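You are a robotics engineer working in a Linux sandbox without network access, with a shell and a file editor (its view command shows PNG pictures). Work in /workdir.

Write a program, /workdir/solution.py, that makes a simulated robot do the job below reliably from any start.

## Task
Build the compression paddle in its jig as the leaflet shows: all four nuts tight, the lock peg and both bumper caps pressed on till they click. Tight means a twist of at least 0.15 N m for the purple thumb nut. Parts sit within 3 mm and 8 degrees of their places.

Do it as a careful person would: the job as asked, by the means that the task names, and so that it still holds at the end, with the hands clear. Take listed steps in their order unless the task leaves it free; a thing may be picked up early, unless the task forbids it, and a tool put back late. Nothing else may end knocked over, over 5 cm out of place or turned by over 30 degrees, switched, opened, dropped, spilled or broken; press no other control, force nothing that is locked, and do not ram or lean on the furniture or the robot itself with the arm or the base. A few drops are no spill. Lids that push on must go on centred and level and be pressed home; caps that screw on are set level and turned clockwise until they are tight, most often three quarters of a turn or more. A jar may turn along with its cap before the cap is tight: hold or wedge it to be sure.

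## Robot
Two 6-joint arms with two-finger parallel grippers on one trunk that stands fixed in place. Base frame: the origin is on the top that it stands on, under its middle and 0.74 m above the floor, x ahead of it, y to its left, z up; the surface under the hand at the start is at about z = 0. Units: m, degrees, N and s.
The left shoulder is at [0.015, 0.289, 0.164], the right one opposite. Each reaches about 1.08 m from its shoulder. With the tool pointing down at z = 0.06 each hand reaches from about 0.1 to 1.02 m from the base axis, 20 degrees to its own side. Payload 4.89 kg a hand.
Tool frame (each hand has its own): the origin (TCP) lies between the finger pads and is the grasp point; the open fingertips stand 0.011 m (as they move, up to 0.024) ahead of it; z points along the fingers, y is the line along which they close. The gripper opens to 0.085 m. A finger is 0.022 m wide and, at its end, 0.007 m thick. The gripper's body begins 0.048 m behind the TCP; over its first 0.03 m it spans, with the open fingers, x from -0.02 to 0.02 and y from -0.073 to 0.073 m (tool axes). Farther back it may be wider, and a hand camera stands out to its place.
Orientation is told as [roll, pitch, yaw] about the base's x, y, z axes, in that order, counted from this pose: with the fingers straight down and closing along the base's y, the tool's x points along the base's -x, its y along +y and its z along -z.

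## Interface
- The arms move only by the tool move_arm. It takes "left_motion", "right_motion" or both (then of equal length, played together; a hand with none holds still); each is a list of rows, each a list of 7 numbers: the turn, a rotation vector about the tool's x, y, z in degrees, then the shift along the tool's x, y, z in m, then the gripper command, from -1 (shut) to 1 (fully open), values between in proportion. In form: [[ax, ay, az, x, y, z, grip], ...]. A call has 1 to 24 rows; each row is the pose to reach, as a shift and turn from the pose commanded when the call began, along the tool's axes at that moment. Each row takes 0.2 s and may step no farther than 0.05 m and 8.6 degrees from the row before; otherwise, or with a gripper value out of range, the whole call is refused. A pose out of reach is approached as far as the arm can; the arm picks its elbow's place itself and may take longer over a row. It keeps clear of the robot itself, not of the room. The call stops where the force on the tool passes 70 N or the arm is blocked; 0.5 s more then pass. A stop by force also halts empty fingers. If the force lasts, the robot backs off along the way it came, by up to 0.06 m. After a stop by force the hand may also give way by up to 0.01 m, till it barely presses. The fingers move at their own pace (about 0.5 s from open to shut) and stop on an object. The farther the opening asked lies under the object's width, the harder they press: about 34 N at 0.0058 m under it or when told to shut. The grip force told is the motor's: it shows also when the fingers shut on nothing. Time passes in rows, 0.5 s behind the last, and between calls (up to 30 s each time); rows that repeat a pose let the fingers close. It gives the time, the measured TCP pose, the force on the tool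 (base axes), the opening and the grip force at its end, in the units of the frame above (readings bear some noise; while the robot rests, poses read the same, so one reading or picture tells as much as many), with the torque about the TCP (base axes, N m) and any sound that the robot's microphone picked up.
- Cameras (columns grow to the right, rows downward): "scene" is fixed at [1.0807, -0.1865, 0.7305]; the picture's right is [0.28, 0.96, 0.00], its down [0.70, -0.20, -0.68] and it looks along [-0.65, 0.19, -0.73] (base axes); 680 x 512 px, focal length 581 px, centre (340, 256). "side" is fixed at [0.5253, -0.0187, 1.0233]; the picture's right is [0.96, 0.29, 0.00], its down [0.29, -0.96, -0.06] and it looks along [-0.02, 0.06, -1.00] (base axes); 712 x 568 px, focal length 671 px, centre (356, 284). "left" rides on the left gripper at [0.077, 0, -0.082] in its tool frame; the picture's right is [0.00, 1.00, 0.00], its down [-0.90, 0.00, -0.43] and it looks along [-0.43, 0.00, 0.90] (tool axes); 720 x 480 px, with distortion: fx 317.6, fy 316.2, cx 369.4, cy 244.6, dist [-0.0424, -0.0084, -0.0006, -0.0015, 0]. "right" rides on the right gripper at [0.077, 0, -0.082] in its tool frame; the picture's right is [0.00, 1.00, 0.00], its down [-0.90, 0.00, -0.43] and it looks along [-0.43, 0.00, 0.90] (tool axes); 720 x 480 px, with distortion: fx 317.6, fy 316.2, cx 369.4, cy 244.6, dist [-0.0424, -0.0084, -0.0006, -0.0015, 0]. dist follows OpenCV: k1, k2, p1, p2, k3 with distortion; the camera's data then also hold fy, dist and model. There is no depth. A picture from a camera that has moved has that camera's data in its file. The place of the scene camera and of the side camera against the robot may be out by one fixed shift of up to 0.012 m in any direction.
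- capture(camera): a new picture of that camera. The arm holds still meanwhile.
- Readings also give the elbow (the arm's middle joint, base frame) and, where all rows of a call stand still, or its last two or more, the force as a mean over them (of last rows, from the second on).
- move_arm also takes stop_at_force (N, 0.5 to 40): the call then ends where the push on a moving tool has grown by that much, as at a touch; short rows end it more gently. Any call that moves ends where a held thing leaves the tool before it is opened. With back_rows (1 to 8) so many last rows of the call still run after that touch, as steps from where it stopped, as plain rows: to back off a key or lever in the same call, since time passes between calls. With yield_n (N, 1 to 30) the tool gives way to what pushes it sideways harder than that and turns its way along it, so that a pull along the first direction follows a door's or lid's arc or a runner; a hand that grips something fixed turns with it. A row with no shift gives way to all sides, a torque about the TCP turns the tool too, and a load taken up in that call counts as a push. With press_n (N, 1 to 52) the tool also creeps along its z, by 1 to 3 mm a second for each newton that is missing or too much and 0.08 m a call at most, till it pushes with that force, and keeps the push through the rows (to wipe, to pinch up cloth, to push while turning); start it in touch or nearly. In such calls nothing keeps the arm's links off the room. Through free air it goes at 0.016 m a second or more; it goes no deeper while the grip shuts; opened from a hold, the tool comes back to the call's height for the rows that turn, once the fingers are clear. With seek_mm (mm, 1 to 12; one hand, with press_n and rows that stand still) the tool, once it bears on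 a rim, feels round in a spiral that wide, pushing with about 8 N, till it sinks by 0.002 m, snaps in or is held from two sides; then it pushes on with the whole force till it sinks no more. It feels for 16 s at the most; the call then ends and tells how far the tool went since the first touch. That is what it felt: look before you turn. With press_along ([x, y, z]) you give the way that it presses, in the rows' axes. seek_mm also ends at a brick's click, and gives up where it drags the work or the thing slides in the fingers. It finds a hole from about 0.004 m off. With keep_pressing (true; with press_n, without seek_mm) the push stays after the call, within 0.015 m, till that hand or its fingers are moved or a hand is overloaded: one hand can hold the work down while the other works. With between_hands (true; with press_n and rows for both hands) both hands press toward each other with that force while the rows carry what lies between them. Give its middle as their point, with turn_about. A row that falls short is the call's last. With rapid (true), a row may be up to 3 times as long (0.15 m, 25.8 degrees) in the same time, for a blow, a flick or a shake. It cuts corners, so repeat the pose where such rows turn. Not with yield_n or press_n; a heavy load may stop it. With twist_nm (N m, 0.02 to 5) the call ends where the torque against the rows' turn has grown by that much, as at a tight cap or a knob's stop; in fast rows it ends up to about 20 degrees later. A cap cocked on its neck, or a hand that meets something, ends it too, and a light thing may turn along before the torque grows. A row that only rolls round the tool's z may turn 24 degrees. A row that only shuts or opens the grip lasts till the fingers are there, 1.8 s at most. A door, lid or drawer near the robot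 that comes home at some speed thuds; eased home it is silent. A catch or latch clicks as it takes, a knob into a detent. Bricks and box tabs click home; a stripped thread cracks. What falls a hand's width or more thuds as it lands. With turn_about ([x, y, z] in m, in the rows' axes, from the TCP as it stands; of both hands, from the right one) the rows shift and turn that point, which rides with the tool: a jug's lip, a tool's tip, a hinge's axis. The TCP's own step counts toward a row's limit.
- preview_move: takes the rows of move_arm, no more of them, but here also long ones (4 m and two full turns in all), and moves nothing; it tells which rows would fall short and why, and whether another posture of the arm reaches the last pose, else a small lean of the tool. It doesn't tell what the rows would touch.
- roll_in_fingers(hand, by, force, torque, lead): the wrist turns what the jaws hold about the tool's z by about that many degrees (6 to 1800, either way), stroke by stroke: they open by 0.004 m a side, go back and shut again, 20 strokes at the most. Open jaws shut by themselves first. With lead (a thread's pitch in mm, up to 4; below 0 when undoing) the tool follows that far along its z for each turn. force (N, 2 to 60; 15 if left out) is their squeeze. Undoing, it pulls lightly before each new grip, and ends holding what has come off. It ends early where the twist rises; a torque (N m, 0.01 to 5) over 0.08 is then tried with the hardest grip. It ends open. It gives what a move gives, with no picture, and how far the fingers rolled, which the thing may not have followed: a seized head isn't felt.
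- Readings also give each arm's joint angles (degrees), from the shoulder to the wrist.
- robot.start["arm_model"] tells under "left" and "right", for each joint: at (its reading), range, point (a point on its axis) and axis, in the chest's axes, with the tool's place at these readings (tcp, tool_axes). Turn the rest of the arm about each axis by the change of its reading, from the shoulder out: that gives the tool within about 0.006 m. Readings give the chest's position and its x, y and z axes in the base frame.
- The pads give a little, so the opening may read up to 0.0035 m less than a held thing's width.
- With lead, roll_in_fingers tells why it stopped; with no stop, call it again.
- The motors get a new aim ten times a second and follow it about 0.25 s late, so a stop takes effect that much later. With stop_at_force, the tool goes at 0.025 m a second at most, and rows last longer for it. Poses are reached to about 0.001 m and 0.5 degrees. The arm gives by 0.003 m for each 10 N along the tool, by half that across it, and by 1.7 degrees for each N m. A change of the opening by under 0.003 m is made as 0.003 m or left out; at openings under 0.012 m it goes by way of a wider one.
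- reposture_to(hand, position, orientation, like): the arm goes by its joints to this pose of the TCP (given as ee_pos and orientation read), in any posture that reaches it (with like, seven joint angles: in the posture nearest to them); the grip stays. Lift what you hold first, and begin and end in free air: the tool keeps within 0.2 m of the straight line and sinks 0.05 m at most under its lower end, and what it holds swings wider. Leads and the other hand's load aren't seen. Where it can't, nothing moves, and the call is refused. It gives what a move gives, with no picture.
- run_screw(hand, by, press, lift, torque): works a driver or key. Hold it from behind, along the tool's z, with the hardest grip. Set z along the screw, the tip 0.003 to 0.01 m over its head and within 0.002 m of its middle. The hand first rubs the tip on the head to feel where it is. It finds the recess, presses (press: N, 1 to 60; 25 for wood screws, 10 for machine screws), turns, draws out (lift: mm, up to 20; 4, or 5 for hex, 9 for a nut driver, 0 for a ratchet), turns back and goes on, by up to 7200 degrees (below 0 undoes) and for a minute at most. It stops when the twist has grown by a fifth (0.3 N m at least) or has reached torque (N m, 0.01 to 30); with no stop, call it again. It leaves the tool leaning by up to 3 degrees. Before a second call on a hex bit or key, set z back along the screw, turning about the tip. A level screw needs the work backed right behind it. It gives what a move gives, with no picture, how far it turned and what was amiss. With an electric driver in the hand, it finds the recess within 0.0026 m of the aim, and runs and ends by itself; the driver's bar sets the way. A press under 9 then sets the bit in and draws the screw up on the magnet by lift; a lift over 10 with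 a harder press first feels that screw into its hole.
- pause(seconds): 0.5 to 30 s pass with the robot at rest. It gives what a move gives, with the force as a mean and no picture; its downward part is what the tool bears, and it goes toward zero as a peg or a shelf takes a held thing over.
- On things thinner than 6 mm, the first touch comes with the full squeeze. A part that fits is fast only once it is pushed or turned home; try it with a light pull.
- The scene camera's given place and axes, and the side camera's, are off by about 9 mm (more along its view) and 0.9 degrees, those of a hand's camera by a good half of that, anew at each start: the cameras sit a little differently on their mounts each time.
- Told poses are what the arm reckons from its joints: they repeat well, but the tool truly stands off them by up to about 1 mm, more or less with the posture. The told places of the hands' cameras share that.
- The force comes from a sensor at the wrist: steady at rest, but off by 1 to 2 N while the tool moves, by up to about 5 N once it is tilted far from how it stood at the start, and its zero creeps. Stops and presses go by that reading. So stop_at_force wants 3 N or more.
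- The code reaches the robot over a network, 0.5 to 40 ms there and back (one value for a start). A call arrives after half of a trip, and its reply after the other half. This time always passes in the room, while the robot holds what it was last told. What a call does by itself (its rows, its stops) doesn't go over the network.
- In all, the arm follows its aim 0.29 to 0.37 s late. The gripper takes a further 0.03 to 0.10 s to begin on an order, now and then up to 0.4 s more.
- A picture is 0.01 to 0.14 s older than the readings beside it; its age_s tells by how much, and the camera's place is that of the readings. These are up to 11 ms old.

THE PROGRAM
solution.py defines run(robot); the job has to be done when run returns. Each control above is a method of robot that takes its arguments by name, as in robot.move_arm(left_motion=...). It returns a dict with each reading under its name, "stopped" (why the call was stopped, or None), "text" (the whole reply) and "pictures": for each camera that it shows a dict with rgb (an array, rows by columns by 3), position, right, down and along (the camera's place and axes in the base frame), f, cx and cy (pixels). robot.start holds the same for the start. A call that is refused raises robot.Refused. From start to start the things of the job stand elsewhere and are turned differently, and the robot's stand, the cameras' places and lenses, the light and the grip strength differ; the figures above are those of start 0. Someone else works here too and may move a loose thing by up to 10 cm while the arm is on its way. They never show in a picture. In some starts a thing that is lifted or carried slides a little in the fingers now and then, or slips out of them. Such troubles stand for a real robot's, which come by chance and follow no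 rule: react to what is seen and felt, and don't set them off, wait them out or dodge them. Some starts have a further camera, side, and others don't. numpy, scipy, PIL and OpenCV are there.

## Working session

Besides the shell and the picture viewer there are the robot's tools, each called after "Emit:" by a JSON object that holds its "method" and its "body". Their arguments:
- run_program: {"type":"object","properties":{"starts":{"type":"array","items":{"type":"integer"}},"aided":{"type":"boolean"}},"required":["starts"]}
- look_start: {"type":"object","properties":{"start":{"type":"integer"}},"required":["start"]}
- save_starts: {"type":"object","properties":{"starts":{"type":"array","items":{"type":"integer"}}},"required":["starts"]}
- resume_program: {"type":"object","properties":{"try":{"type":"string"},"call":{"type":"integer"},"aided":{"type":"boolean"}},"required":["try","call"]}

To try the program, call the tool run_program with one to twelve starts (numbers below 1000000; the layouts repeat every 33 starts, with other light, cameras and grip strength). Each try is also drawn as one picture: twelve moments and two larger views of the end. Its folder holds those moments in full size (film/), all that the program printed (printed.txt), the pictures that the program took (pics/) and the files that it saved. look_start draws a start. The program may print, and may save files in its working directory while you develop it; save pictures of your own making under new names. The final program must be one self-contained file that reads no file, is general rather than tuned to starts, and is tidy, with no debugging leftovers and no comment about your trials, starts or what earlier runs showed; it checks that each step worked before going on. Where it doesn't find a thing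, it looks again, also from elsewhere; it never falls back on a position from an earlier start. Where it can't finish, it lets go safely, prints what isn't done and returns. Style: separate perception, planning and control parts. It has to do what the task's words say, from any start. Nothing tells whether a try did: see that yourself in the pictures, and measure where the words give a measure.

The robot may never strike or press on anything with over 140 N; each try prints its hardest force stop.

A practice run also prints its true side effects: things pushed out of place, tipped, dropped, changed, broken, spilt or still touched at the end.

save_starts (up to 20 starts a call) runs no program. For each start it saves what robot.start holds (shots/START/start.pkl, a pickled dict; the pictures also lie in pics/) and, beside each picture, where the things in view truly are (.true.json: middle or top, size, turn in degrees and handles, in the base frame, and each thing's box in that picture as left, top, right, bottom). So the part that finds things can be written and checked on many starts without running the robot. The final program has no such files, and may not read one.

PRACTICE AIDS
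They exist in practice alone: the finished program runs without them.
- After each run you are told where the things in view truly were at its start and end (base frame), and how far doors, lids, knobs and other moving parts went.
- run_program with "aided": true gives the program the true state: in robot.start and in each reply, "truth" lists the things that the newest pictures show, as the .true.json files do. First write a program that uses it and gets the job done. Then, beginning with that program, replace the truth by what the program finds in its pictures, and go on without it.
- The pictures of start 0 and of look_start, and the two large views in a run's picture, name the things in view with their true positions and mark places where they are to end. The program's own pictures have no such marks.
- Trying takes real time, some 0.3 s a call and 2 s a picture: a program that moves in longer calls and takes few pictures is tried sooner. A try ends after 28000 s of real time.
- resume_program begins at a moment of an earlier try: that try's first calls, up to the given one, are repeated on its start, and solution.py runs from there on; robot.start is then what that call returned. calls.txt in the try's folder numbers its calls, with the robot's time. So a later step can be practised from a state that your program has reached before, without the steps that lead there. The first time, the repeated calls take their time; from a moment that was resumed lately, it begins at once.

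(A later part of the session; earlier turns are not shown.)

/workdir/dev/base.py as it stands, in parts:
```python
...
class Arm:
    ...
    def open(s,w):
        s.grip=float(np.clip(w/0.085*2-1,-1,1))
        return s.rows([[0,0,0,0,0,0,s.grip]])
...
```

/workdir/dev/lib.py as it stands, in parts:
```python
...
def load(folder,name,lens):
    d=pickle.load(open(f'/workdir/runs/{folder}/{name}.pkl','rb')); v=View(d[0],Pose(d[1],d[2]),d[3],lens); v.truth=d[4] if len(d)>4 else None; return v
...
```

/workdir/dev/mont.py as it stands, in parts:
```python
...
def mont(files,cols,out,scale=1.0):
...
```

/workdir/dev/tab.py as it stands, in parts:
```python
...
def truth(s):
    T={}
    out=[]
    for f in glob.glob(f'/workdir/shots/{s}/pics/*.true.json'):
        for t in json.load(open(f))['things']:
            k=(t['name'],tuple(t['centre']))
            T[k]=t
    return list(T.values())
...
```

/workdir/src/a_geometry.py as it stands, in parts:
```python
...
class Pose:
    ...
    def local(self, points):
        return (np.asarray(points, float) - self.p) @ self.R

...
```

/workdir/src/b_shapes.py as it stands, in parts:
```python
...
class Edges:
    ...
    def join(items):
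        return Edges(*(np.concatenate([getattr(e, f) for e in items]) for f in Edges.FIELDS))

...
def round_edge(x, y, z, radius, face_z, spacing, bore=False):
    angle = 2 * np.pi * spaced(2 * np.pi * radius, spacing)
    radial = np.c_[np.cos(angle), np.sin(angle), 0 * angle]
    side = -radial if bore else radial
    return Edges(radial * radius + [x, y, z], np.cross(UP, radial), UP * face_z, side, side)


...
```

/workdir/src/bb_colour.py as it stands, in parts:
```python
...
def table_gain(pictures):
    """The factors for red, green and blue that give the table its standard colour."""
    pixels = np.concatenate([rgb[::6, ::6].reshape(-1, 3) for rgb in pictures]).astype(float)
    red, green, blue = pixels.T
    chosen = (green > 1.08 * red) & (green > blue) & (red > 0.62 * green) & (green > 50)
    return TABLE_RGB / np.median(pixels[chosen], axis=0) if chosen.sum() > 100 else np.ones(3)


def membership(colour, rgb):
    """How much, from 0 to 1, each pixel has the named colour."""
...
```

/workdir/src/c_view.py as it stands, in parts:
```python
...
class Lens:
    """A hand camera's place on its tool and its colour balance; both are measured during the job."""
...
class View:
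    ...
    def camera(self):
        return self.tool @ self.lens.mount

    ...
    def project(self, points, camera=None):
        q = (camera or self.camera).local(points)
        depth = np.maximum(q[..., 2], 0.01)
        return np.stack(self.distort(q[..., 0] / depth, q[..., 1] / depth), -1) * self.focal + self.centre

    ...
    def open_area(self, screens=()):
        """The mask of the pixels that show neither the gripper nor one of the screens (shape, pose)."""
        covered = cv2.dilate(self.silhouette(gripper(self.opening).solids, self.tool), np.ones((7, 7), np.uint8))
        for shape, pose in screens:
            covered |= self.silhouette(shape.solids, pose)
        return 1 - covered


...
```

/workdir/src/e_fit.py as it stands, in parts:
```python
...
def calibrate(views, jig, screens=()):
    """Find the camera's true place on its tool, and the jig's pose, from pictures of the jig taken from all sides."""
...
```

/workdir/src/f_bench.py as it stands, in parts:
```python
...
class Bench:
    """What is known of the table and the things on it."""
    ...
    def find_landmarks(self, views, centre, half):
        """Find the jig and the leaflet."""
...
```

```bash
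cd /workdir; cat src/e_fit.py src/f_bench.py
```

```text
# ---------------------------------------------------------------------------
# Perception: fitting a shape's edges to pictures
# ---------------------------------------------------------------------------
class Matches:
    """Model points (in the thing's frame) with the picture's edge found for each."""

    def __init__(self, view, points, pixels, normals, weights, looked_for):
        self.view, self.points, self.pixels, self.normals = view, points, pixels, normals
        self.weights, self.looked_for = weights, looked_for

    def misfit(self, pose, camera=None):
        return ((self.view.project(pose.at(self.points), camera) - self.pixels) * self.normals).sum(1)


def edges_in_sight(view, shape, pose, border, screens):
    eye = view.camera.p
    edges, colours = shape.visible_edges(pose.local(eye))
    world = pose.at(edges.point)
    clear = view.contains(view.project(world), border)
    for screen, place in [(gripper(view.opening), view.tool), *screens]:
        clear &= ~screen.hides(place.local(world + 1.5 * MM * unit(eye - world)), place.local(eye), 0.7 * MM)
    return edges[clear], colours[clear]


def match_edges(view, shape, pose, reach, screens=()):
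    """Look across each visible edge of the shape, up to `reach` pixels, for the colour step that ends its face."""
    edges, colours = edges_in_sight(view, shape, pose, reach + 4, screens)
    pixels = view.project(pose.at(edges.point))
    if not len(pixels):
        return Matches(view, edges.point, pixels, pixels, np.zeros(0), 0)
    tangent = unit(view.project(pose.at(edges.point + 1e-4 * edges.along)) - pixels + 1e-12)
    normal = np.c_[-tangent[:, 1], tangent[:, 0]]
    outward = view.project(pose.at(edges.point + 1e-4 * edges.out)) - pixels
    normal *= np.where((normal * outward).sum(1) < 0, -1, 1)[:, None]

    step, pad = 0.5, 5
    offsets = np.arange(-int(reach / step) - pad, int(reach / step) + pad + 1) * step
    line = pixels[:, None] + offsets[None, :, None] * normal[:, None]
    profile = sum(view.sample(line + k * tangent[:, None]) for k in (-0.8, 0, 0.8)) / 3
    slope = ndimage.gaussian_filter1d(profile, 1.2, axis=1, order=1, mode="nearest") / step
    luma = slope @ LUMA
    strength = np.sqrt(luma ** 2 + 0.35 * ((slope - luma[..., None]) ** 2).sum(-1))
    inner, outer = profile[:, 1:-2 * pad + 1], profile[:, 2 * pad - 1:-1]
    belief = np.zeros(inner.shape[:2])
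    for colour in set(colours):
        belief[colours == colour] = edge_belief(colour, inner[colours == colour], outer[colours == colour])
    before, here, after = (strength[:, pad + k:strength.shape[1] - pad + k] for k in (-1, 0, 1))
    score = (here >= before) * (here > after) * belief * here / (here + 8.0) * (here > 1.5)
    score *= np.exp(-0.5 * (offsets[pad:-pad] / (0.8 * reach)) ** 2)
    rows, best = np.arange(len(score)), score.argmax(1)
    a, b, c = before[rows, best], here[rows, best], after[rows, best]
    shift = offsets[pad:-pad][best] + step * 0.5 * (a - c) / np.minimum(a - 2 * b + c, -1e-6)
    found = score[rows, best] > 0.05
    weights = belief[rows, best] * b / (b + 5.0)
    return Matches(view, edges.point[found], (pixels + shift[:, None] * normal)[found], normal[found],
                   weights[found], len(pixels))


def improve(misfit, unknowns, freedom, weights, reach):
    """Robust Gauss-Newton steps; `freedom` tells how far from zero each unknown may be."""
    residual = misfit(unknowns)
    jacobian = np.stack([(misfit(unknowns + 1e-6 * e) - residual) / 1e-6 for e in np.eye(len(unknowns))], 1)
    step = np.zeros(len(unknowns))
    for scale in np.geomspace(reach, max(0.7, reach / 3), 6):
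        left = residual + jacobian @ step
        w = weights / (1 + (left / scale) ** 2) ** 2
        normal = jacobian.T @ (jacobian * w[:, None]) + np.diag(freedom ** -2)
        step -= np.linalg.solve(normal, jacobian.T @ (w * left) + (unknowns + step) * freedom ** -2)
    return unknowns + step


class Fit:
    """A fitted pose, with the number and the share of the looked-for edge points that agree with it."""

    def __init__(self, pose, agreeing, looked_for):
        self.pose, self.agreeing, self.share = pose, agreeing, agreeing / max(looked_for, 1)


def freedom_of(x=0.0, y=0.0, z=0.0, roll=0.0, pitch=0.0, yaw=0.0):
    """How far a pose may shift (mm) and turn (degrees) in a fit."""
    return np.r_[np.array([x, y, z]) * MM, np.radians([roll, pitch, yaw])] + 1e-7


ON_SURFACE = freedom_of(x=20, y=20, yaw=15)


def fit_pose(views, shape, start, freedom=ON_SURFACE, axes=np.eye(3), reaches=(8, 5, 3, 2), screens=(), pivot=None):
    """Refine a pose by its edges, shifting it along the given axes and turning it about the pivot."""
    pivot = start.p if pivot is None else pivot

    def placed(step):
        R = Rotation.from_rotvec(axes @ step[3:]).as_matrix()
        return Pose(pivot + axes @ step[:3] + R @ (start.p - pivot), R @ start.R)

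    def misfit(step):
        return np.concatenate([m.misfit(placed(step)) for m in matches])

    total = np.zeros(6)
    for reach in reaches:
        matches = [match_edges(view, shape, placed(total), reach, screens) for view in views]
        weights = np.concatenate([m.weights for m in matches])
        if len(weights) < 8:
            return Fit(start, 0, 1)
        total = improve(misfit, total, freedom, weights, reach)
    agreeing = int(((np.abs(misfit(total)) < 1.0) & (weights > 0.15)).sum())
    return Fit(placed(total), agreeing, sum(m.looked_for for m in matches))


def calibrate(views, jig, screens=()):
    """Find the camera's true place on its tool, and the jig's pose, from pictures of the jig taken from all sides."""
    lens = views[0].lens
    freedom = np.r_[freedom_of(5, 5, 5, 1, 1, 1), freedom_of(x=20, y=20, yaw=5)]

    def misfit(step):
        mount, place = lens.NOMINAL.nudged(step[:6]), jig.nudged(step[6:])
        return np.concatenate([m.misfit(place, m.view.tool @ mount) for m in matches])

    total = np.zeros(12)
    rough = [fit_pose([view], JIG, jig, freedom_of(20, 20, 10, yaw=5), reaches=(20, 12, 6, 3), screens=screens)
             for view in views]
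    matches = [match_edges(view, JIG, fit.pose, 2, screens) for view, fit in zip(views, rough)]
    for reach in (20, 6, 4, 2, 2):
        total = improve(misfit, total, freedom, np.concatenate([m.weights for m in matches]), reach)
        lens.mount = lens.NOMINAL.nudged(total[:6])
        matches = [match_edges(view, JIG, jig.nudged(total[6:]), max(2, reach / 2), screens) for view in views]
    return Fit(jig.nudged(total[6:]), int((np.abs(misfit(total)) < 1.0).sum()), sum(m.looked_for for m in matches))


# ---------------------------------------------------------------------------
# Perception: finding the things, and the model of the bench
# ---------------------------------------------------------------------------
class Part:
    """One part where it was last seen; `score` tells how well it was recognised, `share` how well its edges fit."""

    def __init__(self, kind, pose, score=1.0, share=1.0):
        self.kind, self.pose, self.score, self.share = kind, pose, score, share

    @property
    def centre(self):
        return self.pose.at([0, 0, self.kind.height / 2])

    @property
    def upright(self):
        return self.pose.tilt < 20

    @property
    def screen(self):
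        return self.kind.shape, self.pose

    def covers(self, xy, colour):
        start = self.pose.local([[xy[0], xy[1], -0.01]])
        return any(piece.blocks(start, UP[None] @ self.pose.R, 4 * MM)[0] for name, piece in self.kind.shape.pieces
                   if name == colour and not isinstance(piece, Rim))


def resting(kind, xy, floor, yaw, tilt=0):
    """The pose of a part with its middle over xy: upright, on its side with its top toward `yaw`, or upside down."""
    axes = turn(UP, yaw) @ turn(Y_AXIS, tilt)
    middle = np.array([xy[0], xy[1], floor + (kind.radius if tilt == 90 else kind.height / 2)])
    return Pose(middle - axes[:, 2] * kind.height / 2, axes)


def best_views(views, point, count):
    """The pictures that show the point best."""
    def rank(view):
        sight = view.camera.p - point
        return (sight @ sight) ** 2 / max(sight[2], 1e-3)
    shown = [view for view in views if view.shows(point)]
    return sorted(shown, key=rank)[:count]


def pose_by_outline(view, kind, xy, floor):
    """The resting pose of a round, coloured part whose outline agrees best with the picture."""
    middle = np.r_[xy, floor + kind.height / 2]
    size = int(0.03 * view.focal[0] / np.linalg.norm(view.camera.p - middle))
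    corner = np.round(view.project(middle)) - size
    pixels = np.stack(np.meshgrid(*[np.arange(0, 2 * size, 0.5)] * 2), -1) + corner
    seen = membership(kind.colour, view.sample(pixels))
    labels, count = ndimage.label(ndimage.binary_fill_holes(seen > 0.5))
    if not count:
        return resting(kind, xy, floor, 0)
    blob = labels == 1 + np.argmin([np.linalg.norm(np.subtract(c, 2 * size))
                                    for c in ndimage.center_of_mass(labels > 0, labels, range(1, count + 1))])
    seen_middle = view.ray(pixels[blob].mean(0))

    def tried(yaw, tilt):
        height = Part(kind, resting(kind, xy, floor, yaw, tilt)).centre[2]
        pose = resting(kind, view.camera.p + seen_middle * (height - view.camera.p[2]) / seen_middle[2], floor, yaw, tilt)
        outline = np.round((view.project(pose.at(kind.shape.corners)) - corner) * 32).astype(np.int32)
        model = cv2.fillConvexPoly(np.zeros(blob.shape, np.uint8), cv2.convexHull(outline), 1, cv2.LINE_8, 4) > 0
        return (model & blob).sum() / (model | blob).sum() + 0.03 * (tilt == 0), pose

    return max([tried(0, 0)] + [tried(yaw, 90) for yaw in range(0, 180, 10)], key=lambda entry: entry[0])[1]


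def shows_bore(view, kind, pose):
    """Whether the top of a standing part is dark in its middle, as where its bore faces up."""
    inner, outer = ((view.sample(view.project(pose.at(np.c_[points * MM, [kind.height] * len(points)]))) @ LUMA).mean()
                    for points in (ring(0, 2), ring(5, 6.5)))
    return inner < 0.6 * outer


def settle(views, kind, pattern, xy, yaw, floor, screens):
    """Turn the find of a pattern into a fitted pose."""
    views = best_views(views, np.r_[xy, floor + kind.height], 2)
    if not views:
        return Fit(resting(kind, xy, floor, yaw), 0, 1)
    if pattern is PEG_LYING:
        return Fit(resting(kind, xy, floor, yaw, 90), 1, 1)
    if kind.radius and kind is not PEG:
        starts = [pose_by_outline(views[0], kind, xy, floor)]
    else:
        starts = [resting(kind, xy, floor, yaw + flip) for flip in ((0, 180) if kind is ARM else (0,))]
    fits = [fit_pose(views, kind.shape, start, reaches=(3, 2, 2) if kind.radius else (8, 5, 3, 2), screens=screens,
                     pivot=Part(kind, start).centre) for start in starts]
    fit = max(fits, key=lambda f: f.agreeing)
    if kind.radius and kind.two_ended and fit.pose.tilt < 20 and shows_bore(views[0], kind, fit.pose):
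        fit.pose = resting(kind, fit.pose.p, floor, 0, 180)
    return fit


class Bench:
    """What is known of the table and the things on it."""

    def __init__(self):
        self.jig = self.leaflet = self.table = None
        self.trays, self.loose, self.built = [], [], []
        self.clutter = np.zeros((0, 3))

    @property
    def screens(self):
        return [(SHEET, self.leaflet @ SHEET_ON_LEAFLET)] if self.leaflet else []

    def screens_of_work(self, but=None):
        return [part.screen for part in self.built if part is not but]

    def on_table(self, xy, margin=0.0):
        return cv2.pointPolygonTest(self.table, (float(xy[0]), float(xy[1])), True) > margin

    def over_jig(self, xy, margin=0.0):
        return bool(np.all(np.abs(self.jig.local([xy[0], xy[1], 0])[:2]) < np.array([0.095, 0.093]) + margin))

    def floor(self, xy):
        if self.over_jig(xy):
            return JIG_FLOOR
        inside = any(np.all(np.abs(tray.local([xy[0], xy[1], 0])[:2]) < (0.108, 0.138)) for tray in self.trays)
        return TRAY_FLOOR if inside else 0.0

    def find_landmarks(self, views, centre, half):
        """Find the jig and the leaflet."""
        top = TopView(views, centre, half, 4 * MM)
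        for _, xy, yaw in top.search(JIG_PATTERN, count=1):
            self.jig = Pose.level((*xy, 0), yaw)
        sheets = [fit_pose(views, SHEET, Pose.level((*xy, 0), yaw) @ SHEET_ON_LEAFLET, reaches=(10, 6, 4, 3))
                  for _, xy, yaw in top.search(LEAFLET_PATTERN, count=3)]
        if sheets:
            self.leaflet = max(sheets, key=lambda fit: fit.agreeing).pose @ SHEET_ON_LEAFLET.inverse()

    def find_furnishings(self, views, centre, half):
        """Find the table's outline, the trays, and any large pink heap."""
        top = TopView(views, centre, half, 4 * MM, self.screens)
        bare = ndimage.binary_opening(top.layer("bare", 0.0) > 0.7, iterations=5)
        labels, count = ndimage.label(ndimage.binary_dilation(bare, iterations=6))
        largest = labels == 1 + np.argmax(np.bincount(labels.ravel())[1:])
        self.table = cv2.convexHull(top.xy[bare & largest].astype(np.float32))
        self.trays = [fit_pose(views, TRAY, Pose.level((*xy, 0), yaw), screens=self.screens).pose
                      for _, xy, yaw in top.search(TRAY_PATTERN, count=3)]
        heaps = [(z, ndimage.binary_opening(top.layer("purple", z) > 0.7, iterations=6)) for z in (0.03, 0.06, 0.09)]
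        self.clutter = np.concatenate([np.insert(top.xy[::3, ::3][heap[::3, ::3]], 2, z, 1) for z, heap in heaps])

    def update(self, views, centre, half, kinds):
        """Bring the loose parts of these kinds up to date round the centre; returns those that were seen."""
        top = TopView(views, centre, half, 1.5 * MM if half < 0.2 else 2 * MM, self.screens)
        seen = []
        for kind in kinds:
            for part in self.detect(views, top, kind, seen):
                self.loose = [old for old in self.loose
                              if old.kind is not kind or flat_distance(old.centre, part.centre) > 0.8 * kind.width]
                seen.append(part)
        self.loose = [old for old in self.loose if not self.vacated(top, old)] + seen
        return seen

    def detect(self, views, top, kind, earlier):
        finds = sorted(((*find, pattern) for pattern in kind.patterns for find in top.search(pattern, 2 * MM, 10)),
                       key=lambda find: -find[0])
        parts = []
        for score, xy, yaw, pattern in finds:
            taken = any(other.covers(xy, kind.colour) for other in self.built + earlier + parts)
            if taken or not self.on_table(xy, -0.01) or not self.lies_in_the_open(top, kind, xy):
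                continue
            fit = settle(views, kind, pattern, xy, yaw, self.floor(xy), self.screens)
            if fit.share > 0.25:
                parts.append(Part(kind, fit.pose, score, fit.share))
        return parts

    def lies_in_the_open(self, top, kind, xy):
        """A small part has some bare table or tray round it, unless it is in the jig."""
        if not kind.radius or self.over_jig(xy, 0.02):
            return True
        return top.read(top.layer("bare", 2 * MM), xy + ring(20, 28) * MM).mean() > 0.3

    def vacated(self, top, part):
        middle = part.centre[:2] + ring(0, 4) * MM
        if part.kind is CUP:
            middle = np.concatenate([middle + s * 0.05 * part.pose.R[:2, 0] for s in SIDES])
        return top.read(top.layer("bare", round(part.centre[2] + 0.004, 2)), middle).mean() > 0.85
```

```bash
cd /workdir; cat src/g_arm.py src/h_control.py; cat dev/x.sh dev/lib.py dev/xlib.py dev/e8.py dev/t_detect.py
```

```text
# ---------------------------------------------------------------------------
# Planning: an arm's reach, and the room that it needs
# ---------------------------------------------------------------------------
FULL_OPENING = 0.085
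ROLL_LIMIT = 168.0


class Linkage:
    """One arm in its elbow-up posture, with the tool hanging beyond the wrist."""

    def __init__(self, start, side):
        model = start["arm_model"][side]
        point = np.array(model["point"]) + start["chest position"]
        tcp, across = np.array(model["tcp"]) + start["chest position"], np.array(model["axis"][1])
        self.sign = 1 if side == "left" else -1
        self.base, self.ranges = point[0], np.array(model["range"])
        self.shoulder_offset, self.elbow_offset, self.wrist_offset = (
            abs((point[i] - point[0]) @ across) for i in (1, 3, 5))
        self.upper, self.fore = (np.linalg.norm(np.cross(point[b] - point[a], across)) for a, b in ((1, 3), (3, 4)))
        self.wrist = abs((point[6] - point[5]) @ np.array(model["axis"][5]))
        self.tool = abs((tcp - point[5]) @ np.array(model["tool_axes"])[:, 2])

    def posture(self, position, pointing):
        return Posture(self, np.asarray(position, float), np.asarray(pointing, float))

    def roll(self, pose):
        """How far the last joint stands from the middle of its range."""
        rest = self.posture(pose.p, pose.R[:, 2]).rest_axes
        return bearing(rest.T @ pose.R[:, 0])

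    def pose(self, position, pointing, roll):
        return Pose(position, self.posture(position, pointing).rest_axes @ turn(UP, roll))

    def line(self, start, goal, pace, turn_pace):
        """Poses along a straight line, with the tool turned the way that keeps the last joint in its range."""
        rolls = self.roll(start), self.roll(goal)

        def between(share):
            return self.pose(start.p + share * (goal.p - start.p),
                             unit(start.R[:, 2] + share * (goal.R[:, 2] - start.R[:, 2])),
                             rolls[0] + share * (rolls[1] - rolls[0]))

        fine = [between(share) for share in np.linspace(0, 1, 13)]
        sharpest = 12 * max(a.angle_to(b) for a, b in zip(fine, fine[1:]))
        count = max(1, int(np.ceil(max(np.linalg.norm(goal.p - start.p) / pace, sharpest / turn_pace))))
        return [between(i / count) for i in range(1, count + 1)]

    def parked(self):
        """High over its own shoulder, leaning away from the bench."""
        ahead = heading(-self.sign * 14)
        inward = -self.sign * np.cross(UP, ahead)
        return self.pose(self.base * (1, 1, 0) + 0.22 * ahead + self.wrist_offset * inward + 0.56 * UP, -UP, 0)


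class Posture:
    """Where an arm's joints are while its tool is at a position and points a given way."""

    def __init__(self, arm, position, pointing):
        self.arm, self.pointing = arm, pointing
        self.hub = position - arm.tool * pointing
        radius = flat_distance(self.hub, arm.base)
        self.swing = bearing(self.hub - arm.base) + arm.sign * np.degrees(np.arcsin(min(1, arm.wrist_offset / radius)))
        ahead, left = heading(self.swing), heading(self.swing + 90)
        self.inward = -arm.sign * left
        self.outward = unit(np.cross(pointing, left))
        self.rest_axes = np.c_[-self.outward, np.cross(self.outward, pointing), pointing]
        self.wrist = self.hub - arm.wrist * self.outward
        out, up = (self.wrist - arm.base) @ ahead, self.wrist[2] - arm.base[2]
        span = np.hypot(out, up)
        self.bend, lift = (float(np.degrees(np.arccos(np.clip(cosine, -1, 1)))) for cosine in (
            (span ** 2 - arm.upper ** 2 - arm.fore ** 2) / (2 * arm.upper * arm.fore),
            (span ** 2 + arm.upper ** 2 - arm.fore ** 2) / (2 * arm.upper * span)))
        self.lean = 90 - np.degrees(np.arctan2(up, out)) - lift
        self.elbow = arm.base + arm.upper * (turn(left, self.lean) @ UP)
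        self.reachable = radius > arm.wrist_offset + 0.05 and out > 0.02 and 18 < self.bend < 160

    def joints(self, roll):
        """The seven joint readings of this posture."""
        arm = self.arm
        drop = np.degrees(np.arctan2(self.outward[2], self.outward @ heading(self.swing)))
        sideways = np.degrees(np.arccos(self.pointing @ self.inward))
        return [-arm.sign * self.swing, self.lean, 0.0, self.bend, self.lean + self.bend + drop, sideways,
                -arm.sign * roll]

    def links(self):
        """Capsules (end, end, radius) round the links, from the shoulder to the flange."""
        arm, inward = self.arm, self.inward
        shoulder, forearm = arm.shoulder_offset * inward, arm.elbow_offset * inward
        wrist_end = self.wrist - arm.wrist_offset * inward
        return [(arm.base, arm.base + 1.1 * shoulder, 0.062),
                (arm.base + shoulder, self.elbow + shoulder, 0.058),
                (self.elbow + forearm, self.elbow + 1.1 * shoulder, 0.060),
                (self.elbow + forearm, wrist_end + forearm, 0.042),
                (wrist_end - 0.012 * inward, self.wrist, 0.044),
                (self.wrist - 0.015 * self.outward, self.hub, 0.044),
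                (self.hub - 0.015 * self.pointing, self.hub + (arm.tool - 0.115) * self.pointing, 0.044)]


def segment_distance(points, a, b):
    along = np.clip((points - a) @ (b - a) / ((b - a) @ (b - a)), 0, 1)
    return np.linalg.norm(points - a - np.outer(along, b - a), axis=1)


# ---------------------------------------------------------------------------
# Control: one hand
# ---------------------------------------------------------------------------
ROW_SHIFT, ROW_TURN, ROWS_PER_CALL = 0.04, 7.5, 23


def fingers_down(position, yaw):
    return Pose(position, turn(UP, yaw) @ FINGERS_DOWN)


class Hand:
    """Moves one arm. `pose` is where the tool is, `aim` where it was last told to be."""

    def __init__(self, robot, side):
        self.robot, self.side = robot, side
        self.arm, self.lens = Linkage(robot.start, side), Lens()
        self.read(robot.start)
        self.aim = self.pose
        self.grip = self.opening if self.squeeze < 5 else 0.0

    def read(self, reply):
        def told(name):
            return np.array(reply[f"{self.side}_{name}"], float)
        axes = Rotation.from_euler("xyz", told("orientation"), degrees=True).as_matrix() @ FINGERS_DOWN
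        self.pose = Pose(told("ee_pos"), axes)
        self.force, self.moment, self.joints = told("force"), told("moment"), told("joint angles")
        self.opening, self.squeeze = float(told("grip_width")), float(told("grip_force"))
        self.reply = reply
        return reply

    def play(self, poses, **options):
        """One call through the given poses."""
        command = float(np.clip(2 * self.grip / FULL_OPENING - 1, -1, 1))
        steps = [self.aim.inverse() @ pose for pose in poses]
        rows = [[*Rotation.from_matrix(s.R).as_rotvec(degrees=True).tolist(), *s.p.tolist(), command] for s in steps]
        reply = self.read(self.robot.move_arm(**{self.side + "_motion": rows}, **options))
        lag = np.r_[self.pose.p - poses[-1].p, Rotation.from_matrix(self.pose.R @ poses[-1].R.T).as_rotvec()]
        if reply["stopped"] or "press_n" in options:
            self.aim = self.pose
        elif np.linalg.norm(steps[-1].p) > 0.02 and np.linalg.norm(lag[:3]) < 2 * MM:
            self.aim = poses[-1].nudged(0.4 * lag)
        else:
            self.aim = poses[-1]
        return reply

    def follow(self, *goals, pace=ROW_SHIFT, **options):
        """Go in straight lines through the goals; tells whether the last one was reached without a stop."""
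        poses = [self.aim]
        for goal in goals:
            poses += self.arm.line(poses[-1], goal, pace, ROW_TURN)
        poses = poses[1:] + poses[-1:]
        for first in range(0, len(poses), ROWS_PER_CALL):
            if self.play(poses[first:first + ROWS_PER_CALL], **options)["stopped"]:
                return False
        return True

        self.grip = opening
        return self.play([self.aim])

    def look(self):
        self.shot = self.robot.capture(camera=self.side)
        return View(self.shot["pictures"][self.side], self.pose, self.opening, self.lens)
#!/bin/bash
cat /workdir/src/*.py /workdir/dev/xlib.py "$1" > /workdir/solution.py; python3 -c "compile(open('/workdir/solution.py').read(),'s','exec')"
import glob,pickle,sys
PIXEL_ORIGIN=0.0
for f in sorted(glob.glob('/workdir/src/*.py')):
    exec(compile(open(f).read(),f,'exec'))
sys.path.insert(0,'/workdir/dev')
from mont import mont
np.set_printoptions(precision=2,suppress=True,linewidth=200)
def cam_tool(pic):
    R=np.c_[pic['right'],pic['down'],pic['along']]; U,_,V=np.linalg.svd(R)
    return Pose(pic['position'],U@V)@nominal_mount().inverse()
def draw(view,items,box=None,k=4,gain=1.2,ms=None,pad=15):
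    pts=[]
    for shape,pose in items:
        e,_=shape.visible_edges(pose.local(view.camera.p)); pts.append(view.project(pose.at(e.point)))
    pts=np.concatenate(pts)
    H,W=view.raw.shape[:2]
    if box is None:
        lo=np.clip(pts.min(0)-pad,0,[W-9,H-9]).astype(int); hi=np.clip(pts.max(0)+pad,lo+8,[W,H]).astype(int)
    else: lo,hi=np.array(box[:2]),np.array(box[2:])
    if k>20: k=k/max(hi-lo)
    im=np.clip(view.rgb[lo[1]:hi[1],lo[0]:hi[0],::-1]*gain,0,255).astype(np.uint8)
    im=cv2.resize(im,None,fx=k,fy=k,interpolation=cv2.INTER_CUBIC)
    for p in pts: cv2.circle(im,tuple(np.round(((p-lo+0.5)*k-0.5)*16).astype(int).tolist()),14,(0,255,0),-1,cv2.LINE_AA,4)
    if ms is not None:
        for p in ms.pixels: cv2.circle(im,tuple(np.round(((p-lo+0.5)*k-0.5)*16).astype(int).tolist()),14,(0,0,255),-1,cv2.LINE_AA,4)
    return im
def load(folder,name,lens):
    d=pickle.load(open(f'/workdir/runs/{folder}/{name}.pkl','rb')); v=View(d[0],Pose(d[1],d[2]),d[3],lens); v.truth=d[4] if len(d)>4 else None; return v
def quick_balance(views):
    px=np.concatenate([v.raw[::6,::6].reshape(-1,3) for v in views]).astype(float)
    g=(px[:,1]>1.1*px[:,0])&(px[:,1]>1.02*px[:,2])&(px[:,0]>0.65*px[:,1])&(px[:,1]>50)
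    views[0].lens.gain=TABLE_RGB/np.median(px[g],0)
def things(views):
    T={}
    for v in views:
        for t in v.truth or []: T.setdefault((t['name'],round(t['centre'][0]*100/2),round(t['centre'][1]*100/2)),t)
    return list(T.values())
import pickle
PIXEL_ORIGIN=0.0
np.set_printoptions(precision=2,suppress=True,linewidth=200)
def rep(h,tag):
    r=h.reply
    extra=[l for l in r['text'].split('\n') if not any(l.startswith(k) for k in ('clock','left_','right_','chest','left joints','right joints'))]
    print(f"{tag}: t={r['clock']} p={h.pose.p*1000} F={h.force} M={h.moment} w={h.opening*1000:.1f} g={h.squeeze} ",' '.join(extra)[:260].replace('the force on the tool changed by as much as was asked; the commanded pose now lies on the row\'s line, as far along as the tool got','TOUCH'))
def snap(h,name):
    v=h.look(); pickle.dump((h.shot['pictures'][h.side],h.pose.p,h.pose.R,h.opening),open(name+'.pkl','wb')); cv2.imwrite(name+'.png',v.raw[...,::-1]); return v
def exact(h,goal,tag=None):
    h.line(goal)
def tru(h,name,near):
    t=min([t for t in h.shot['truth'] if name in t['name']],key=lambda t:flat_distance(t['centre'],near)); return {k:t[k] for k in t if k not in('name','size')}
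def tipz(z,w): return z+fingertip_reach(w)

def calib0(L,R):
    D=pickle.load(open('/workdir/dev/dims.pkl','rb'))
    for h,k in ((L,'L'),(R,'R')):
        _,mp,mR,g,_,_=D[k,False]; h.lens.mount=Pose(mp,mR); h.lens.gain=g
def true_pose(h,name,near,z=None):
    T=[t for t in h.shot['truth']['things'] if name in t['name']] if isinstance(h.shot['truth'],dict) else [t for t in h.shot['truth'] if name in t['name']]
    t=min(T,key=lambda t:flat_distance(t['centre'],near))
    return Pose.level((*t['centre'][:2],t['foot_top_z'][0] if z is None else z),t['yaw'])
def see(h,name,shape,near,tag,z=None,others=()):
    v=snap(h,tag); P=true_pose(h,name,near,z); f=fit_pose([v],shape,P,others=others)
    print(tag,'fit',f.pose.p*1000,round(f.pose.yaw,2),'truth',P.p*1000,round(P.yaw),'share %.2f'%f.share,f.agreeing); return f.pose
import time
def save(h,name):
    v=h.look(); pic=dict(h.shot['pictures'][h.side]); pickle.dump((pic,h.pose.p,h.pose.R,h.opening,h.shot.get('truth')),open(name+'.pkl','wb')); return v
def run(robot):
    t0=time.time()
    L=Hand(robot,'left'); R=Hand(robot,'right')
    if R.joints[5]<0:
        R.follow(R.pose.at_height(0.45)); rep(R,'up')
        P=R.arm.pose(R.pose.p+[0.1,0,0],-UP,0)
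        R.read(robot.reposture_to(hand='right',position=P.p.tolist(),orientation=[0,0,P.yaw+180],like=[float(x) for x in R.arm.posture(P.p,-UP).joints(0)])); R.aim=R.pose; rep(R,'repost'); print(R.joints)
    R.follow(R.pose.at_height(max(0.4,R.pose.p[2])),R.arm.parked()); rep(R,'park'); print(R.joints)
    L.follow(L.pose.at_height(0.36))
    for k,(x,y,yaw) in enumerate([(.56,.12,0),(.56,-.14,-45),(.44,-.02,-135),(.33,.15,-135),(.27,.2,-45),(.36,.02,45)]):
        ok=L.follow(fingers_down((x,y,.36),yaw)); save(L,f'survey{k}')
        if not ok: rep(L,'survey')
    robot.capture(camera='scene')
    T={}
    for t in robot.start['truth']+L.shot['truth']: T.setdefault(t['name'],[]).append(t)
    J=np.array(T['black paddle jig'][0]['centre']); J[2]=0
    for k,(roll,z,dx,dy) in enumerate([(-150,.14,0,0),(-50,.07,-.03,0),(50,.14,-.02,.02),(150,.07,-.03,0),(100,.10,-.04,-.04),(0,.07,0,0),(-100,.10,-.04,.04)]):
        P=L.arm.pose(J+UP*z,-UP,roll); P=P@Pose((dx,dy,0)); ok=L.follow(P); save(L,f'calib{k}')
        if not ok: rep(L,'calib')
    L.follow(L.aim.at_height(0.15))
    for k,(name,z) in enumerate([('steel lock peg',.14),('clear spot cup',.14),('grey carrier block',.14),('red coding pin',.14)]):
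        if name not in T: continue
        p=np.r_[T[name][0]['centre'][:2],z]
        if flat_distance(p,L.arm.base)>0.85: p[:2]=L.arm.base[:2]+unit((p-L.arm.base)[:2])*0.85
        if flat_distance(p,L.arm.base)<0.26: p[:2]=L.arm.base[:2]+unit((p-L.arm.base)[:2])*0.26
        if np.hypot(*p[:2])<0.17: p[:2]=unit(p[:2])*0.17
        ok=L.follow(fingers_down((.36,.05,.15),-110),fingers_down(p,-135)) if k==2 else L.follow(fingers_down(p,-135)); save(L,f'near{k}')
        if not ok: rep(L,name)
    print('real',time.time()-t0,'sim',L.reply['clock'])
from lib import *
import time,os
NAME={'cup':'spot cup','block':'block','side arm':'side arm','nut':'nut','cap':'cap','red pin':'red','yellow pin':'yellow','lock peg':'peg'}
def judge(p,T):
    l=[t for t in T if NAME[p.kind.name] in t['name']]
    if not l: return 99,'?'
    t=min(l,key=lambda t:flat_distance(t['centre'],p.centre)); d=flat_distance(t['centre'],p.centre)*1000
    if p.kind.radius: ang=wrap(bearing(p.pose.R[:,2])-t['yaw']) if p.pose.tilt>20 else 0
    else: ang=wrap(p.pose.yaw-t['yaw']-(90 if p.kind is ARM else 0)); ang=ang if p.kind is ARM else wrap(2*ang)/2
    return d,'%s %.1f/%d t%d s%.2f/%.2f'%(p.kind.name[:5],d,round(ang),round(p.pose.tilt),p.score,p.share)+(' at %s'%p.centre[:2] if d>8 else '')
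def build(f):
    L=Lens(); V=[load(f,f'survey{k}',L) for k in range(1,6)]; C=[load(f,f'calib{k}',L) for k in range(7)]; L.gain=table_gain([v.raw for v in V]); T=things(V+C)
    B=Bench(); t0=time.time(); B.find_landmarks(V,(0.4,-0.03),0.48); B.jig=calibrate(V+C,B.jig).pose; B.find_landmarks(V,(0.4,-0.03),0.48) if 0 else 0
    B.find_furnishings(V,(0.35,-0.03),0.52); t1=time.time(); B.update(V,(0.42,-0.03),0.44,KINDS)
    return B,L,V,T,(t1-t0,time.time()-t1)
if __name__=='__main__':
  for f in sys.argv[1:]:
    B,L,V,T,tt=build(f); print(f,np.array(tt))
    lf=[t for t in T if 'leaf' in t['name']][0]; print(' leaf',(B.leaflet.at([0,-.0965,0])-lf['centre'])[:2]*1000,wrap(B.leaflet.yaw-lf['yaw']+180).__round__(1),'trays',[(min(flat_distance(t['centre'],p.p) for t in T if 'tray' in t['name'])*1000).__round__(1) for p in B.trays],'clutter',len(B.clutter),B.clutter.max(0) if len(B.clutter) else '')
    print('  ',len(B.loose),' | '.join(judge(p,T)[1] for p in B.loose))
    for k in range(4):
        if not os.path.exists(f'/workdir/runs/{f}/near{k}.pkl'): continue
        v=load(f,f'near{k}',L); t0=time.time(); seen=B.update([v],v.tool.p,0.13,KINDS); print('   near%d %.1fs %d'%(k,time.time()-t0,len(B.loose)),' | '.join(judge(p,T)[1] for p in seen))
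```

View /workdir/start0/pics/000_scene.png

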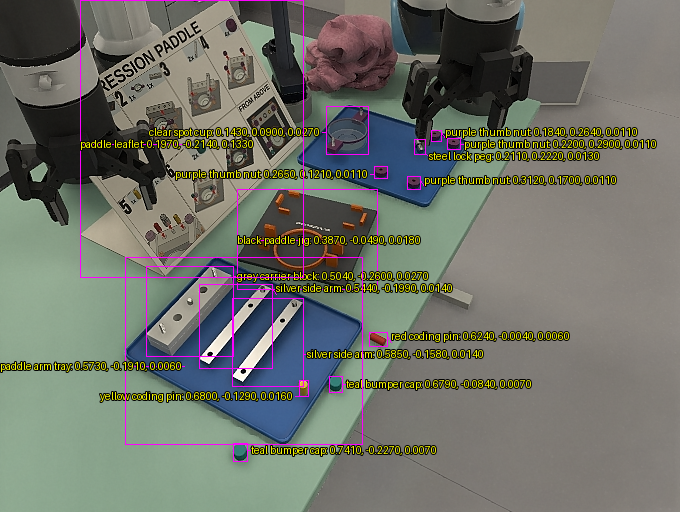

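```bash
cd /workdir; cat dev/tab.py dev/mont.py; ls runs; ls shots | head -50 | tr '\n' ' '; ls shots/0 shots/0/pics; python3 -c "
import json
d=json.load(open('shots/0/pics/000_scene.true.json'))
for t in (d if isinstance(d,list) else d['things']): print({k:v for k,v in t.items() if k!='box'})
" | cut -c1-250
```

```text
import json,glob,os,collections,numpy as np
def truth(s):
    T={}
    out=[]
    for f in glob.glob(f'/workdir/shots/{s}/pics/*.true.json'):
        for t in json.load(open(f))['things']:
            k=(t['name'],tuple(t['centre']))
            T[k]=t
    return list(T.values())
if __name__=='__main__':
    S=sorted(int(x) for x in os.listdir('/workdir/shots'))
    by=collections.defaultdict(list)
    for s in S:
        for t in truth(s): by[t['name']].append((s,t))
    for n,l in by.items():
        c=np.array([t['centre'] for s,t in l])
        print(n,len(l),'x',c[:,0].min(),c[:,0].max(),'y',c[:,1].min(),c[:,1].max(),'z',sorted(set(c[:,2])),set(tuple(t['size']) for s,t in l))
        print('   yaw',[int(t['yaw']) for s,t in l][:40])
        print('   tilt',[(s,t['tilt']) for s,t in l if t['tilt']>0])
    print([s for s in S if os.path.exists(f'/workdir/shots/{s}/pics/000_side.png')])
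import sys,cv2,numpy as np
def mont(files,cols,out,scale=1.0):
    ims=[cv2.imread(f) if isinstance(f,str) else f for f in files]
    ims=[cv2.resize(i,None,fx=scale,fy=scale,interpolation=cv2.INTER_AREA if scale<1 else cv2.INTER_CUBIC) for i in ims]
    h=max(i.shape[0] for i in ims);w=max(i.shape[1] for i in ims)
    rows=(len(ims)+cols-1)//cols
    M=np.zeros((rows*h,cols*w,3),np.uint8)
    for k,i in enumerate(ims):
        M[k//cols*h:k//cols*h+i.shape[0],k%cols*w:k%cols*w+i.shape[1]]=i
    cv2.imwrite(out,M)
if __name__=='__main__':
    mont(sys.argv[4:],int(sys.argv[2]),sys.argv[1],float(sys.argv[3]))
003_start0
004_start0
005_start0
006_start0
007_start0
008_start0
009_start0
010_start0
011_start1
011_start13
011_start18
011_start5
0 1 10 11 12 13 14 15 16 17 18 19 2 20 21 22 23 24 25 26 27 28 29 3 30 31 32 33 34 35 4 5 6 66 67 7 8 9 shots/0:
pics
start.pkl

shots/0/pics:
000_left.json
000_left.png
000_left.true.json
000_right.json
000_right.png
000_right.true.json
000_scene.json
000_scene.png
000_scene.true.json
000_side.json
000_side.png
000_side.true.json
{'name': 'black paddle jig', 'centre': [0.387, -0.049, 0.018], 'size': [0.19, 0.186, 0.035], 'yaw': 56.0, 'tilt': 0, 'foot_top_z': [0.0, 0.035]}
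{'name': 'grey carrier block', 'centre': [0.504, -0.26, 0.027], 'size': [0.15, 0.04, 0.046], 'yaw': 135.0, 'tilt': 0, 'foot_top_z': [0.004, 0.051]}
{'name': 'clear spot cup', 'centre': [0.143, 0.09, 0.027], 'size': [0.142, 0.08, 0.046], 'yaw': 136.0, 'tilt': 0, 'foot_top_z': [0.004, 0.051]}
{'name': 'silver side arm', 'centre': [0.544, -0.199, 0.014], 'size': [0.018, 0.158, 0.02], 'yaw': -135.0, 'tilt': 0, 'foot_top_z': [0.004, 0.024]}
{'name': 'red coding pin', 'centre': [0.624, -0.004, 0.006], 'size': [0.012, 0.012, 0.024], 'yaw': 132.0, 'tilt': 90, 'foot_top_z': [-0.002, 0.014]}
{'name': 'silver side arm', 'centre': [0.585, -0.158, 0.014], 'size': [0.018, 0.158, 0.02], 'yaw': -135.0, 'tilt': 0, 'foot_top_z': [0.004, 0.024]}
{'name': 'yellow coding pin', 'centre': [0.68, -0.129, 0.016], 'size': [0.012, 0.012, 0.024], 'yaw': 143.0, 'tilt': 0, 'foot_top_z': [0.004, 0.028]}
{'name': 'purple thumb nut', 'centre': [0.265, 0.121, 0.011], 'size': [0.024, 0.024, 0.014], 'yaw': 136.0, 'tilt': 0, 'foot_top_z': [0.004, 0.018]}
{'name': 'purple thumb nut', 'centre': [0.184, 0.264, 0.011], 'size': [0.024, 0.024, 0.014], 'yaw': -35.0, 'tilt': 0, 'foot_top_z': [0.004, 0.018]}
{'name': 'purple thumb nut', 'centre': [0.312, 0.17, 0.011], 'size': [0.024, 0.024, 0.014], 'yaw': 136.0, 'tilt': 0, 'foot_top_z': [0.004, 0.018]}
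{'name': 'purple thumb nut', 'centre': [0.22, 0.29, 0.011], 'size': [0.024, 0.024, 0.014], 'yaw': -110.0, 'tilt': 0, 'foot_top_z': [0.004, 0.018]}
{'name': 'teal bumper cap', 'centre': [0.741, -0.227, 0.007], 'size': [0.017, 0.017, 0.014], 'yaw': -81.0, 'tilt': 0, 'foot_top_z': [0.0, 0.014]}
{'name': 'teal bumper cap', 'centre': [0.679, -0.084, 0.007], 'size': [0.017, 0.017, 0.014], 'yaw': 128.0, 'tilt': 0, 'foot_top_z': [0.0, 0.014]}
{'name': 'steel lock peg', 'centre': [0.211, 0.222, 0.013], 'size': [0.018, 0.018, 0.03], 'yaw': -10.0, 'tilt': 94, 'foot_top_z': [0.003, 0.023]}
{'name': 'paddle arm tray', 'centre': [0.573, -0.191, 0.006], 'size': [0.22, 0.28, 0.012], 'yaw': 135.0, 'tilt': 0, 'foot_top_z': [0.0, 0.012]}
{'name': 'paddle leaflet', 'centre': [0.197, -0.214, 0.133], 'size': [0.42, 0.193, 0.265], 'yaw': 134.0, 'tilt': 0, 'foot_top_z': [0.0, 0.265]}
```

```bash
cd /workdir/dev; cat > t_trunk.py <<'E'
from lib import *
from t_detect import *
ims=[]
for f in ('011_start1','011_start13'):
    L=Lens(); V=[load(f,f'survey{k}',L) for k in range(0,6)]; C=[load(f,f'calib{k}',L) for k in range(7)]; L.gain=table_gain([v.raw for v in V])
    B=Bench(); B.find_landmarks(V[1:],(0.4,-0.03),0.48); calibrate(V+C,B.jig)
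    for v in (V[3],V[5]) if f=='011_start1' else (V[4],V[2]):
        im=np.clip(v.raw[...,::-1]*1.3,0,255).astype(np.uint8).copy()
        for z,r in ((0,.06),(.05,.06),(.1,.06),(.2,.06),(.3,.06)):
            for p in v.project(round_edge(0,0,z,r,1,.008).point):
                if np.abs(p).max()<2000: cv2.circle(im,tuple(int(x) for x in p),1,(0,255,255) if z==0 else (0,0,255),-1)
        ims.append(im)
mont(ims,2,'m.png',1.0)
E
python3 t_trunk.py; python3 - <<'E'
import sys; sys.path.insert(0,'/workdir/dev')
from tab import truth
import numpy as np,pickle
st=pickle.load(open('/workdir/shots/0/start.pkl','rb'))
print(st['arm_model']['right']['range'])
for s in range(33):
    T=truth(s); o=[]
    for t in T:
        if any(k in t['name'] for k in('tray','leaf','jig')): continue
        d=np.hypot(t['centre'][0]-.06,t['centre'][1]-.42)
        if d>.88 or d<.22: o.append('%s %.2f'%(t['name'].split()[-1],d))
    print(s,len(T),', '.join(o),end=' ; ')
E
```

```text
[[-170.0, 170.0], [-95.0, 112.0], [0.0, 0.0], [2.0, 164.0], [-66.0, 273.0], [-170.0, 170.0], [-175.0, 175.0]]
0 16 nut 0.20, nut 0.21, cap 0.94 ; 1 16 cap 0.95 ; 2 16 cap 0.89 ; 3 16 cap 0.96 ; 4 16 cap 0.89 ; 5 16 peg 0.21 ; 6 16 cap 0.91, peg 0.20 ; 7 16 cap 0.98 ; 8 16 nut 0.19, cap 0.90 ; 9 16 cap 0.90 ; 10 16 cap 0.96 ; 11 16 nut 0.20, cap 0.94 ; 12 16 cap 0.96 ; 13 16 cap 0.97 ; 14 16 cap 0.97, peg 0.21 ; 15 16 nut 0.22, cap 0.93 ; 16 16 nut 0.19, nut 0.19 ; 17 16 cap 0.99, peg 0.21 ; 18 16 cap 0.96 ; 19 16 cap 0.96 ; 20 16 cap 0.90 ; 21 16 cap 0.97 ; 22 16 cap 0.98 ; 23 16 nut 0.21, cap 0.93 ; 24 16 cap 0.95 ; 25 16 cap 0.88 ; 26 15 cap 0.88 ; 27 16 cap 0.97 ; 28 16 cap 0.96 ; 29 16 cap 0.97 ; 30 16  ; 31 16 cap 0.96 ; 32 16 cap 0.89 ; 
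```

View /workdir/dev/m.png

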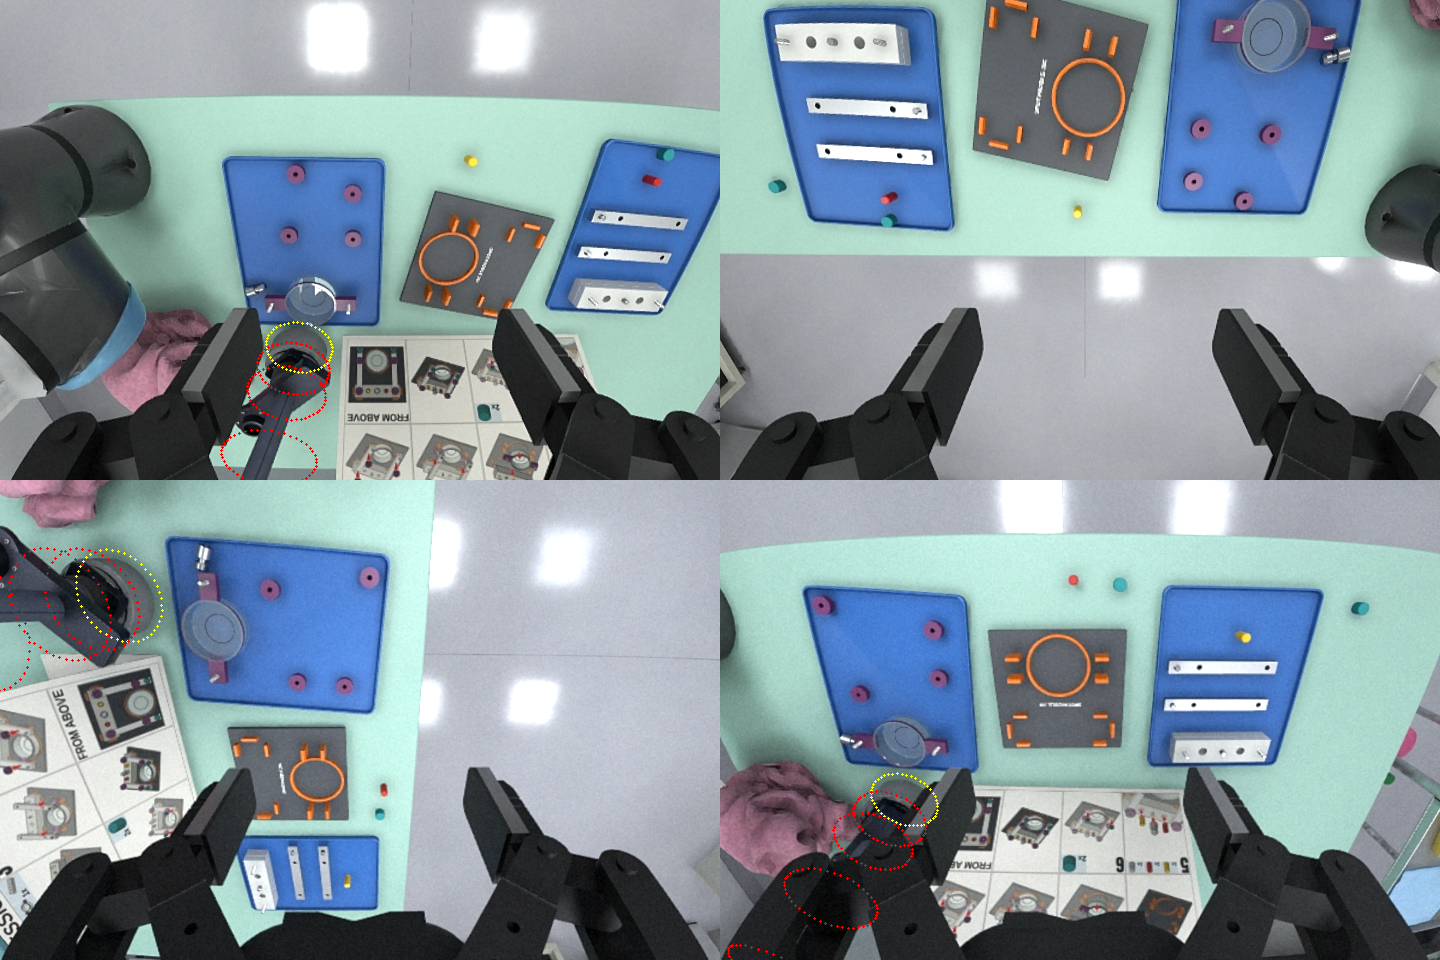

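```bash
cd /workdir/dev; cat > t_trunk.py <<'E'
from lib import *
from t_detect import *
g=np.arange(-0.16,0.161,0.004); zs=[0.01,0.03,0.05,0.07,0.09,0.11,0.13,0.16,0.2,0.25]
X,Y=np.meshgrid(g,g); carve=np.zeros((len(zs),)+X.shape); 
for f in ('011_start1','011_start13','011_start5','011_start18'):
    L=Lens(); V=[load(f,f'survey{k}',L) for k in range(0,6)]; C=[load(f,f'calib{k}',L) for k in range(7)]; L.gain=table_gain([v.raw for v in V])
    N=[load(f,f'near{k}',L) for k in range(2)]
    B=Bench(); B.find_landmarks(V[1:],(0.4,-0.03),0.48); calibrate(V+C,B.jig)
    for v in V+C+N:
        rgb=cv2.GaussianBlur(v.raw,(0,0),1).astype(np.float32)*L.gain.astype(np.float32)
        free=(membership('table',rgb)+membership('purple',rgb)+membership('blue',rgb)*(rgb[...,2]>90)+(rgb.min(-1)>140))>0.7
        free=cv2.erode((free*v.open_area()).astype(np.uint8),np.ones((3,3),np.uint8))
        for i,z in enumerate(zs):
            P=np.dstack([X,Y,X*0+z]); px=v.project(P).astype(np.float32)
            carve[i]+=cv2.remap(free,px,None,cv2.INTER_NEAREST)*(v.camera.local(P)[...,2]>0.03)
ims=[]
for i,z in enumerate(zs):
    im=np.where(carve[i]>=1,np.where(carve[i]>=2,255,180),0).astype(np.uint8); im=cv2.cvtColor(cv2.resize(im[::-1],None,fx=3,fy=3,interpolation=0),cv2.COLOR_GRAY2BGR)
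    c=(im.shape[0]//2,)*2; cv2.circle(im,c,45,(0,0,255)); cv2.circle(im,c,75,(0,160,0)); cv2.putText(im,str(z),(3,15),0,.5,(255,0,0)); ims.append(im)
mont(ims,5,'m.png',1.0)
from tab import truth
print(sorted(round(float(np.hypot(*t['centre'][:2])),3) for s in range(33) for t in truth(s) if 'cup' in t['name'])[:12])
print(sorted(round(float(np.hypot(*t['centre'][:2])),3) for s in range(33) for t in truth(s) if 'peg' in t['name'] or 'nut' in t['name'])[:12])
E
python3 t_trunk.py
```

```text
[0.118, 0.125, 0.126, 0.128, 0.13, 0.13, 0.136, 0.138, 0.139, 0.14, 0.141, 0.143]
[0.131, 0.137, 0.141, 0.148, 0.186, 0.198, 0.199, 0.204, 0.204, 0.209, 0.213, 0.214]
```

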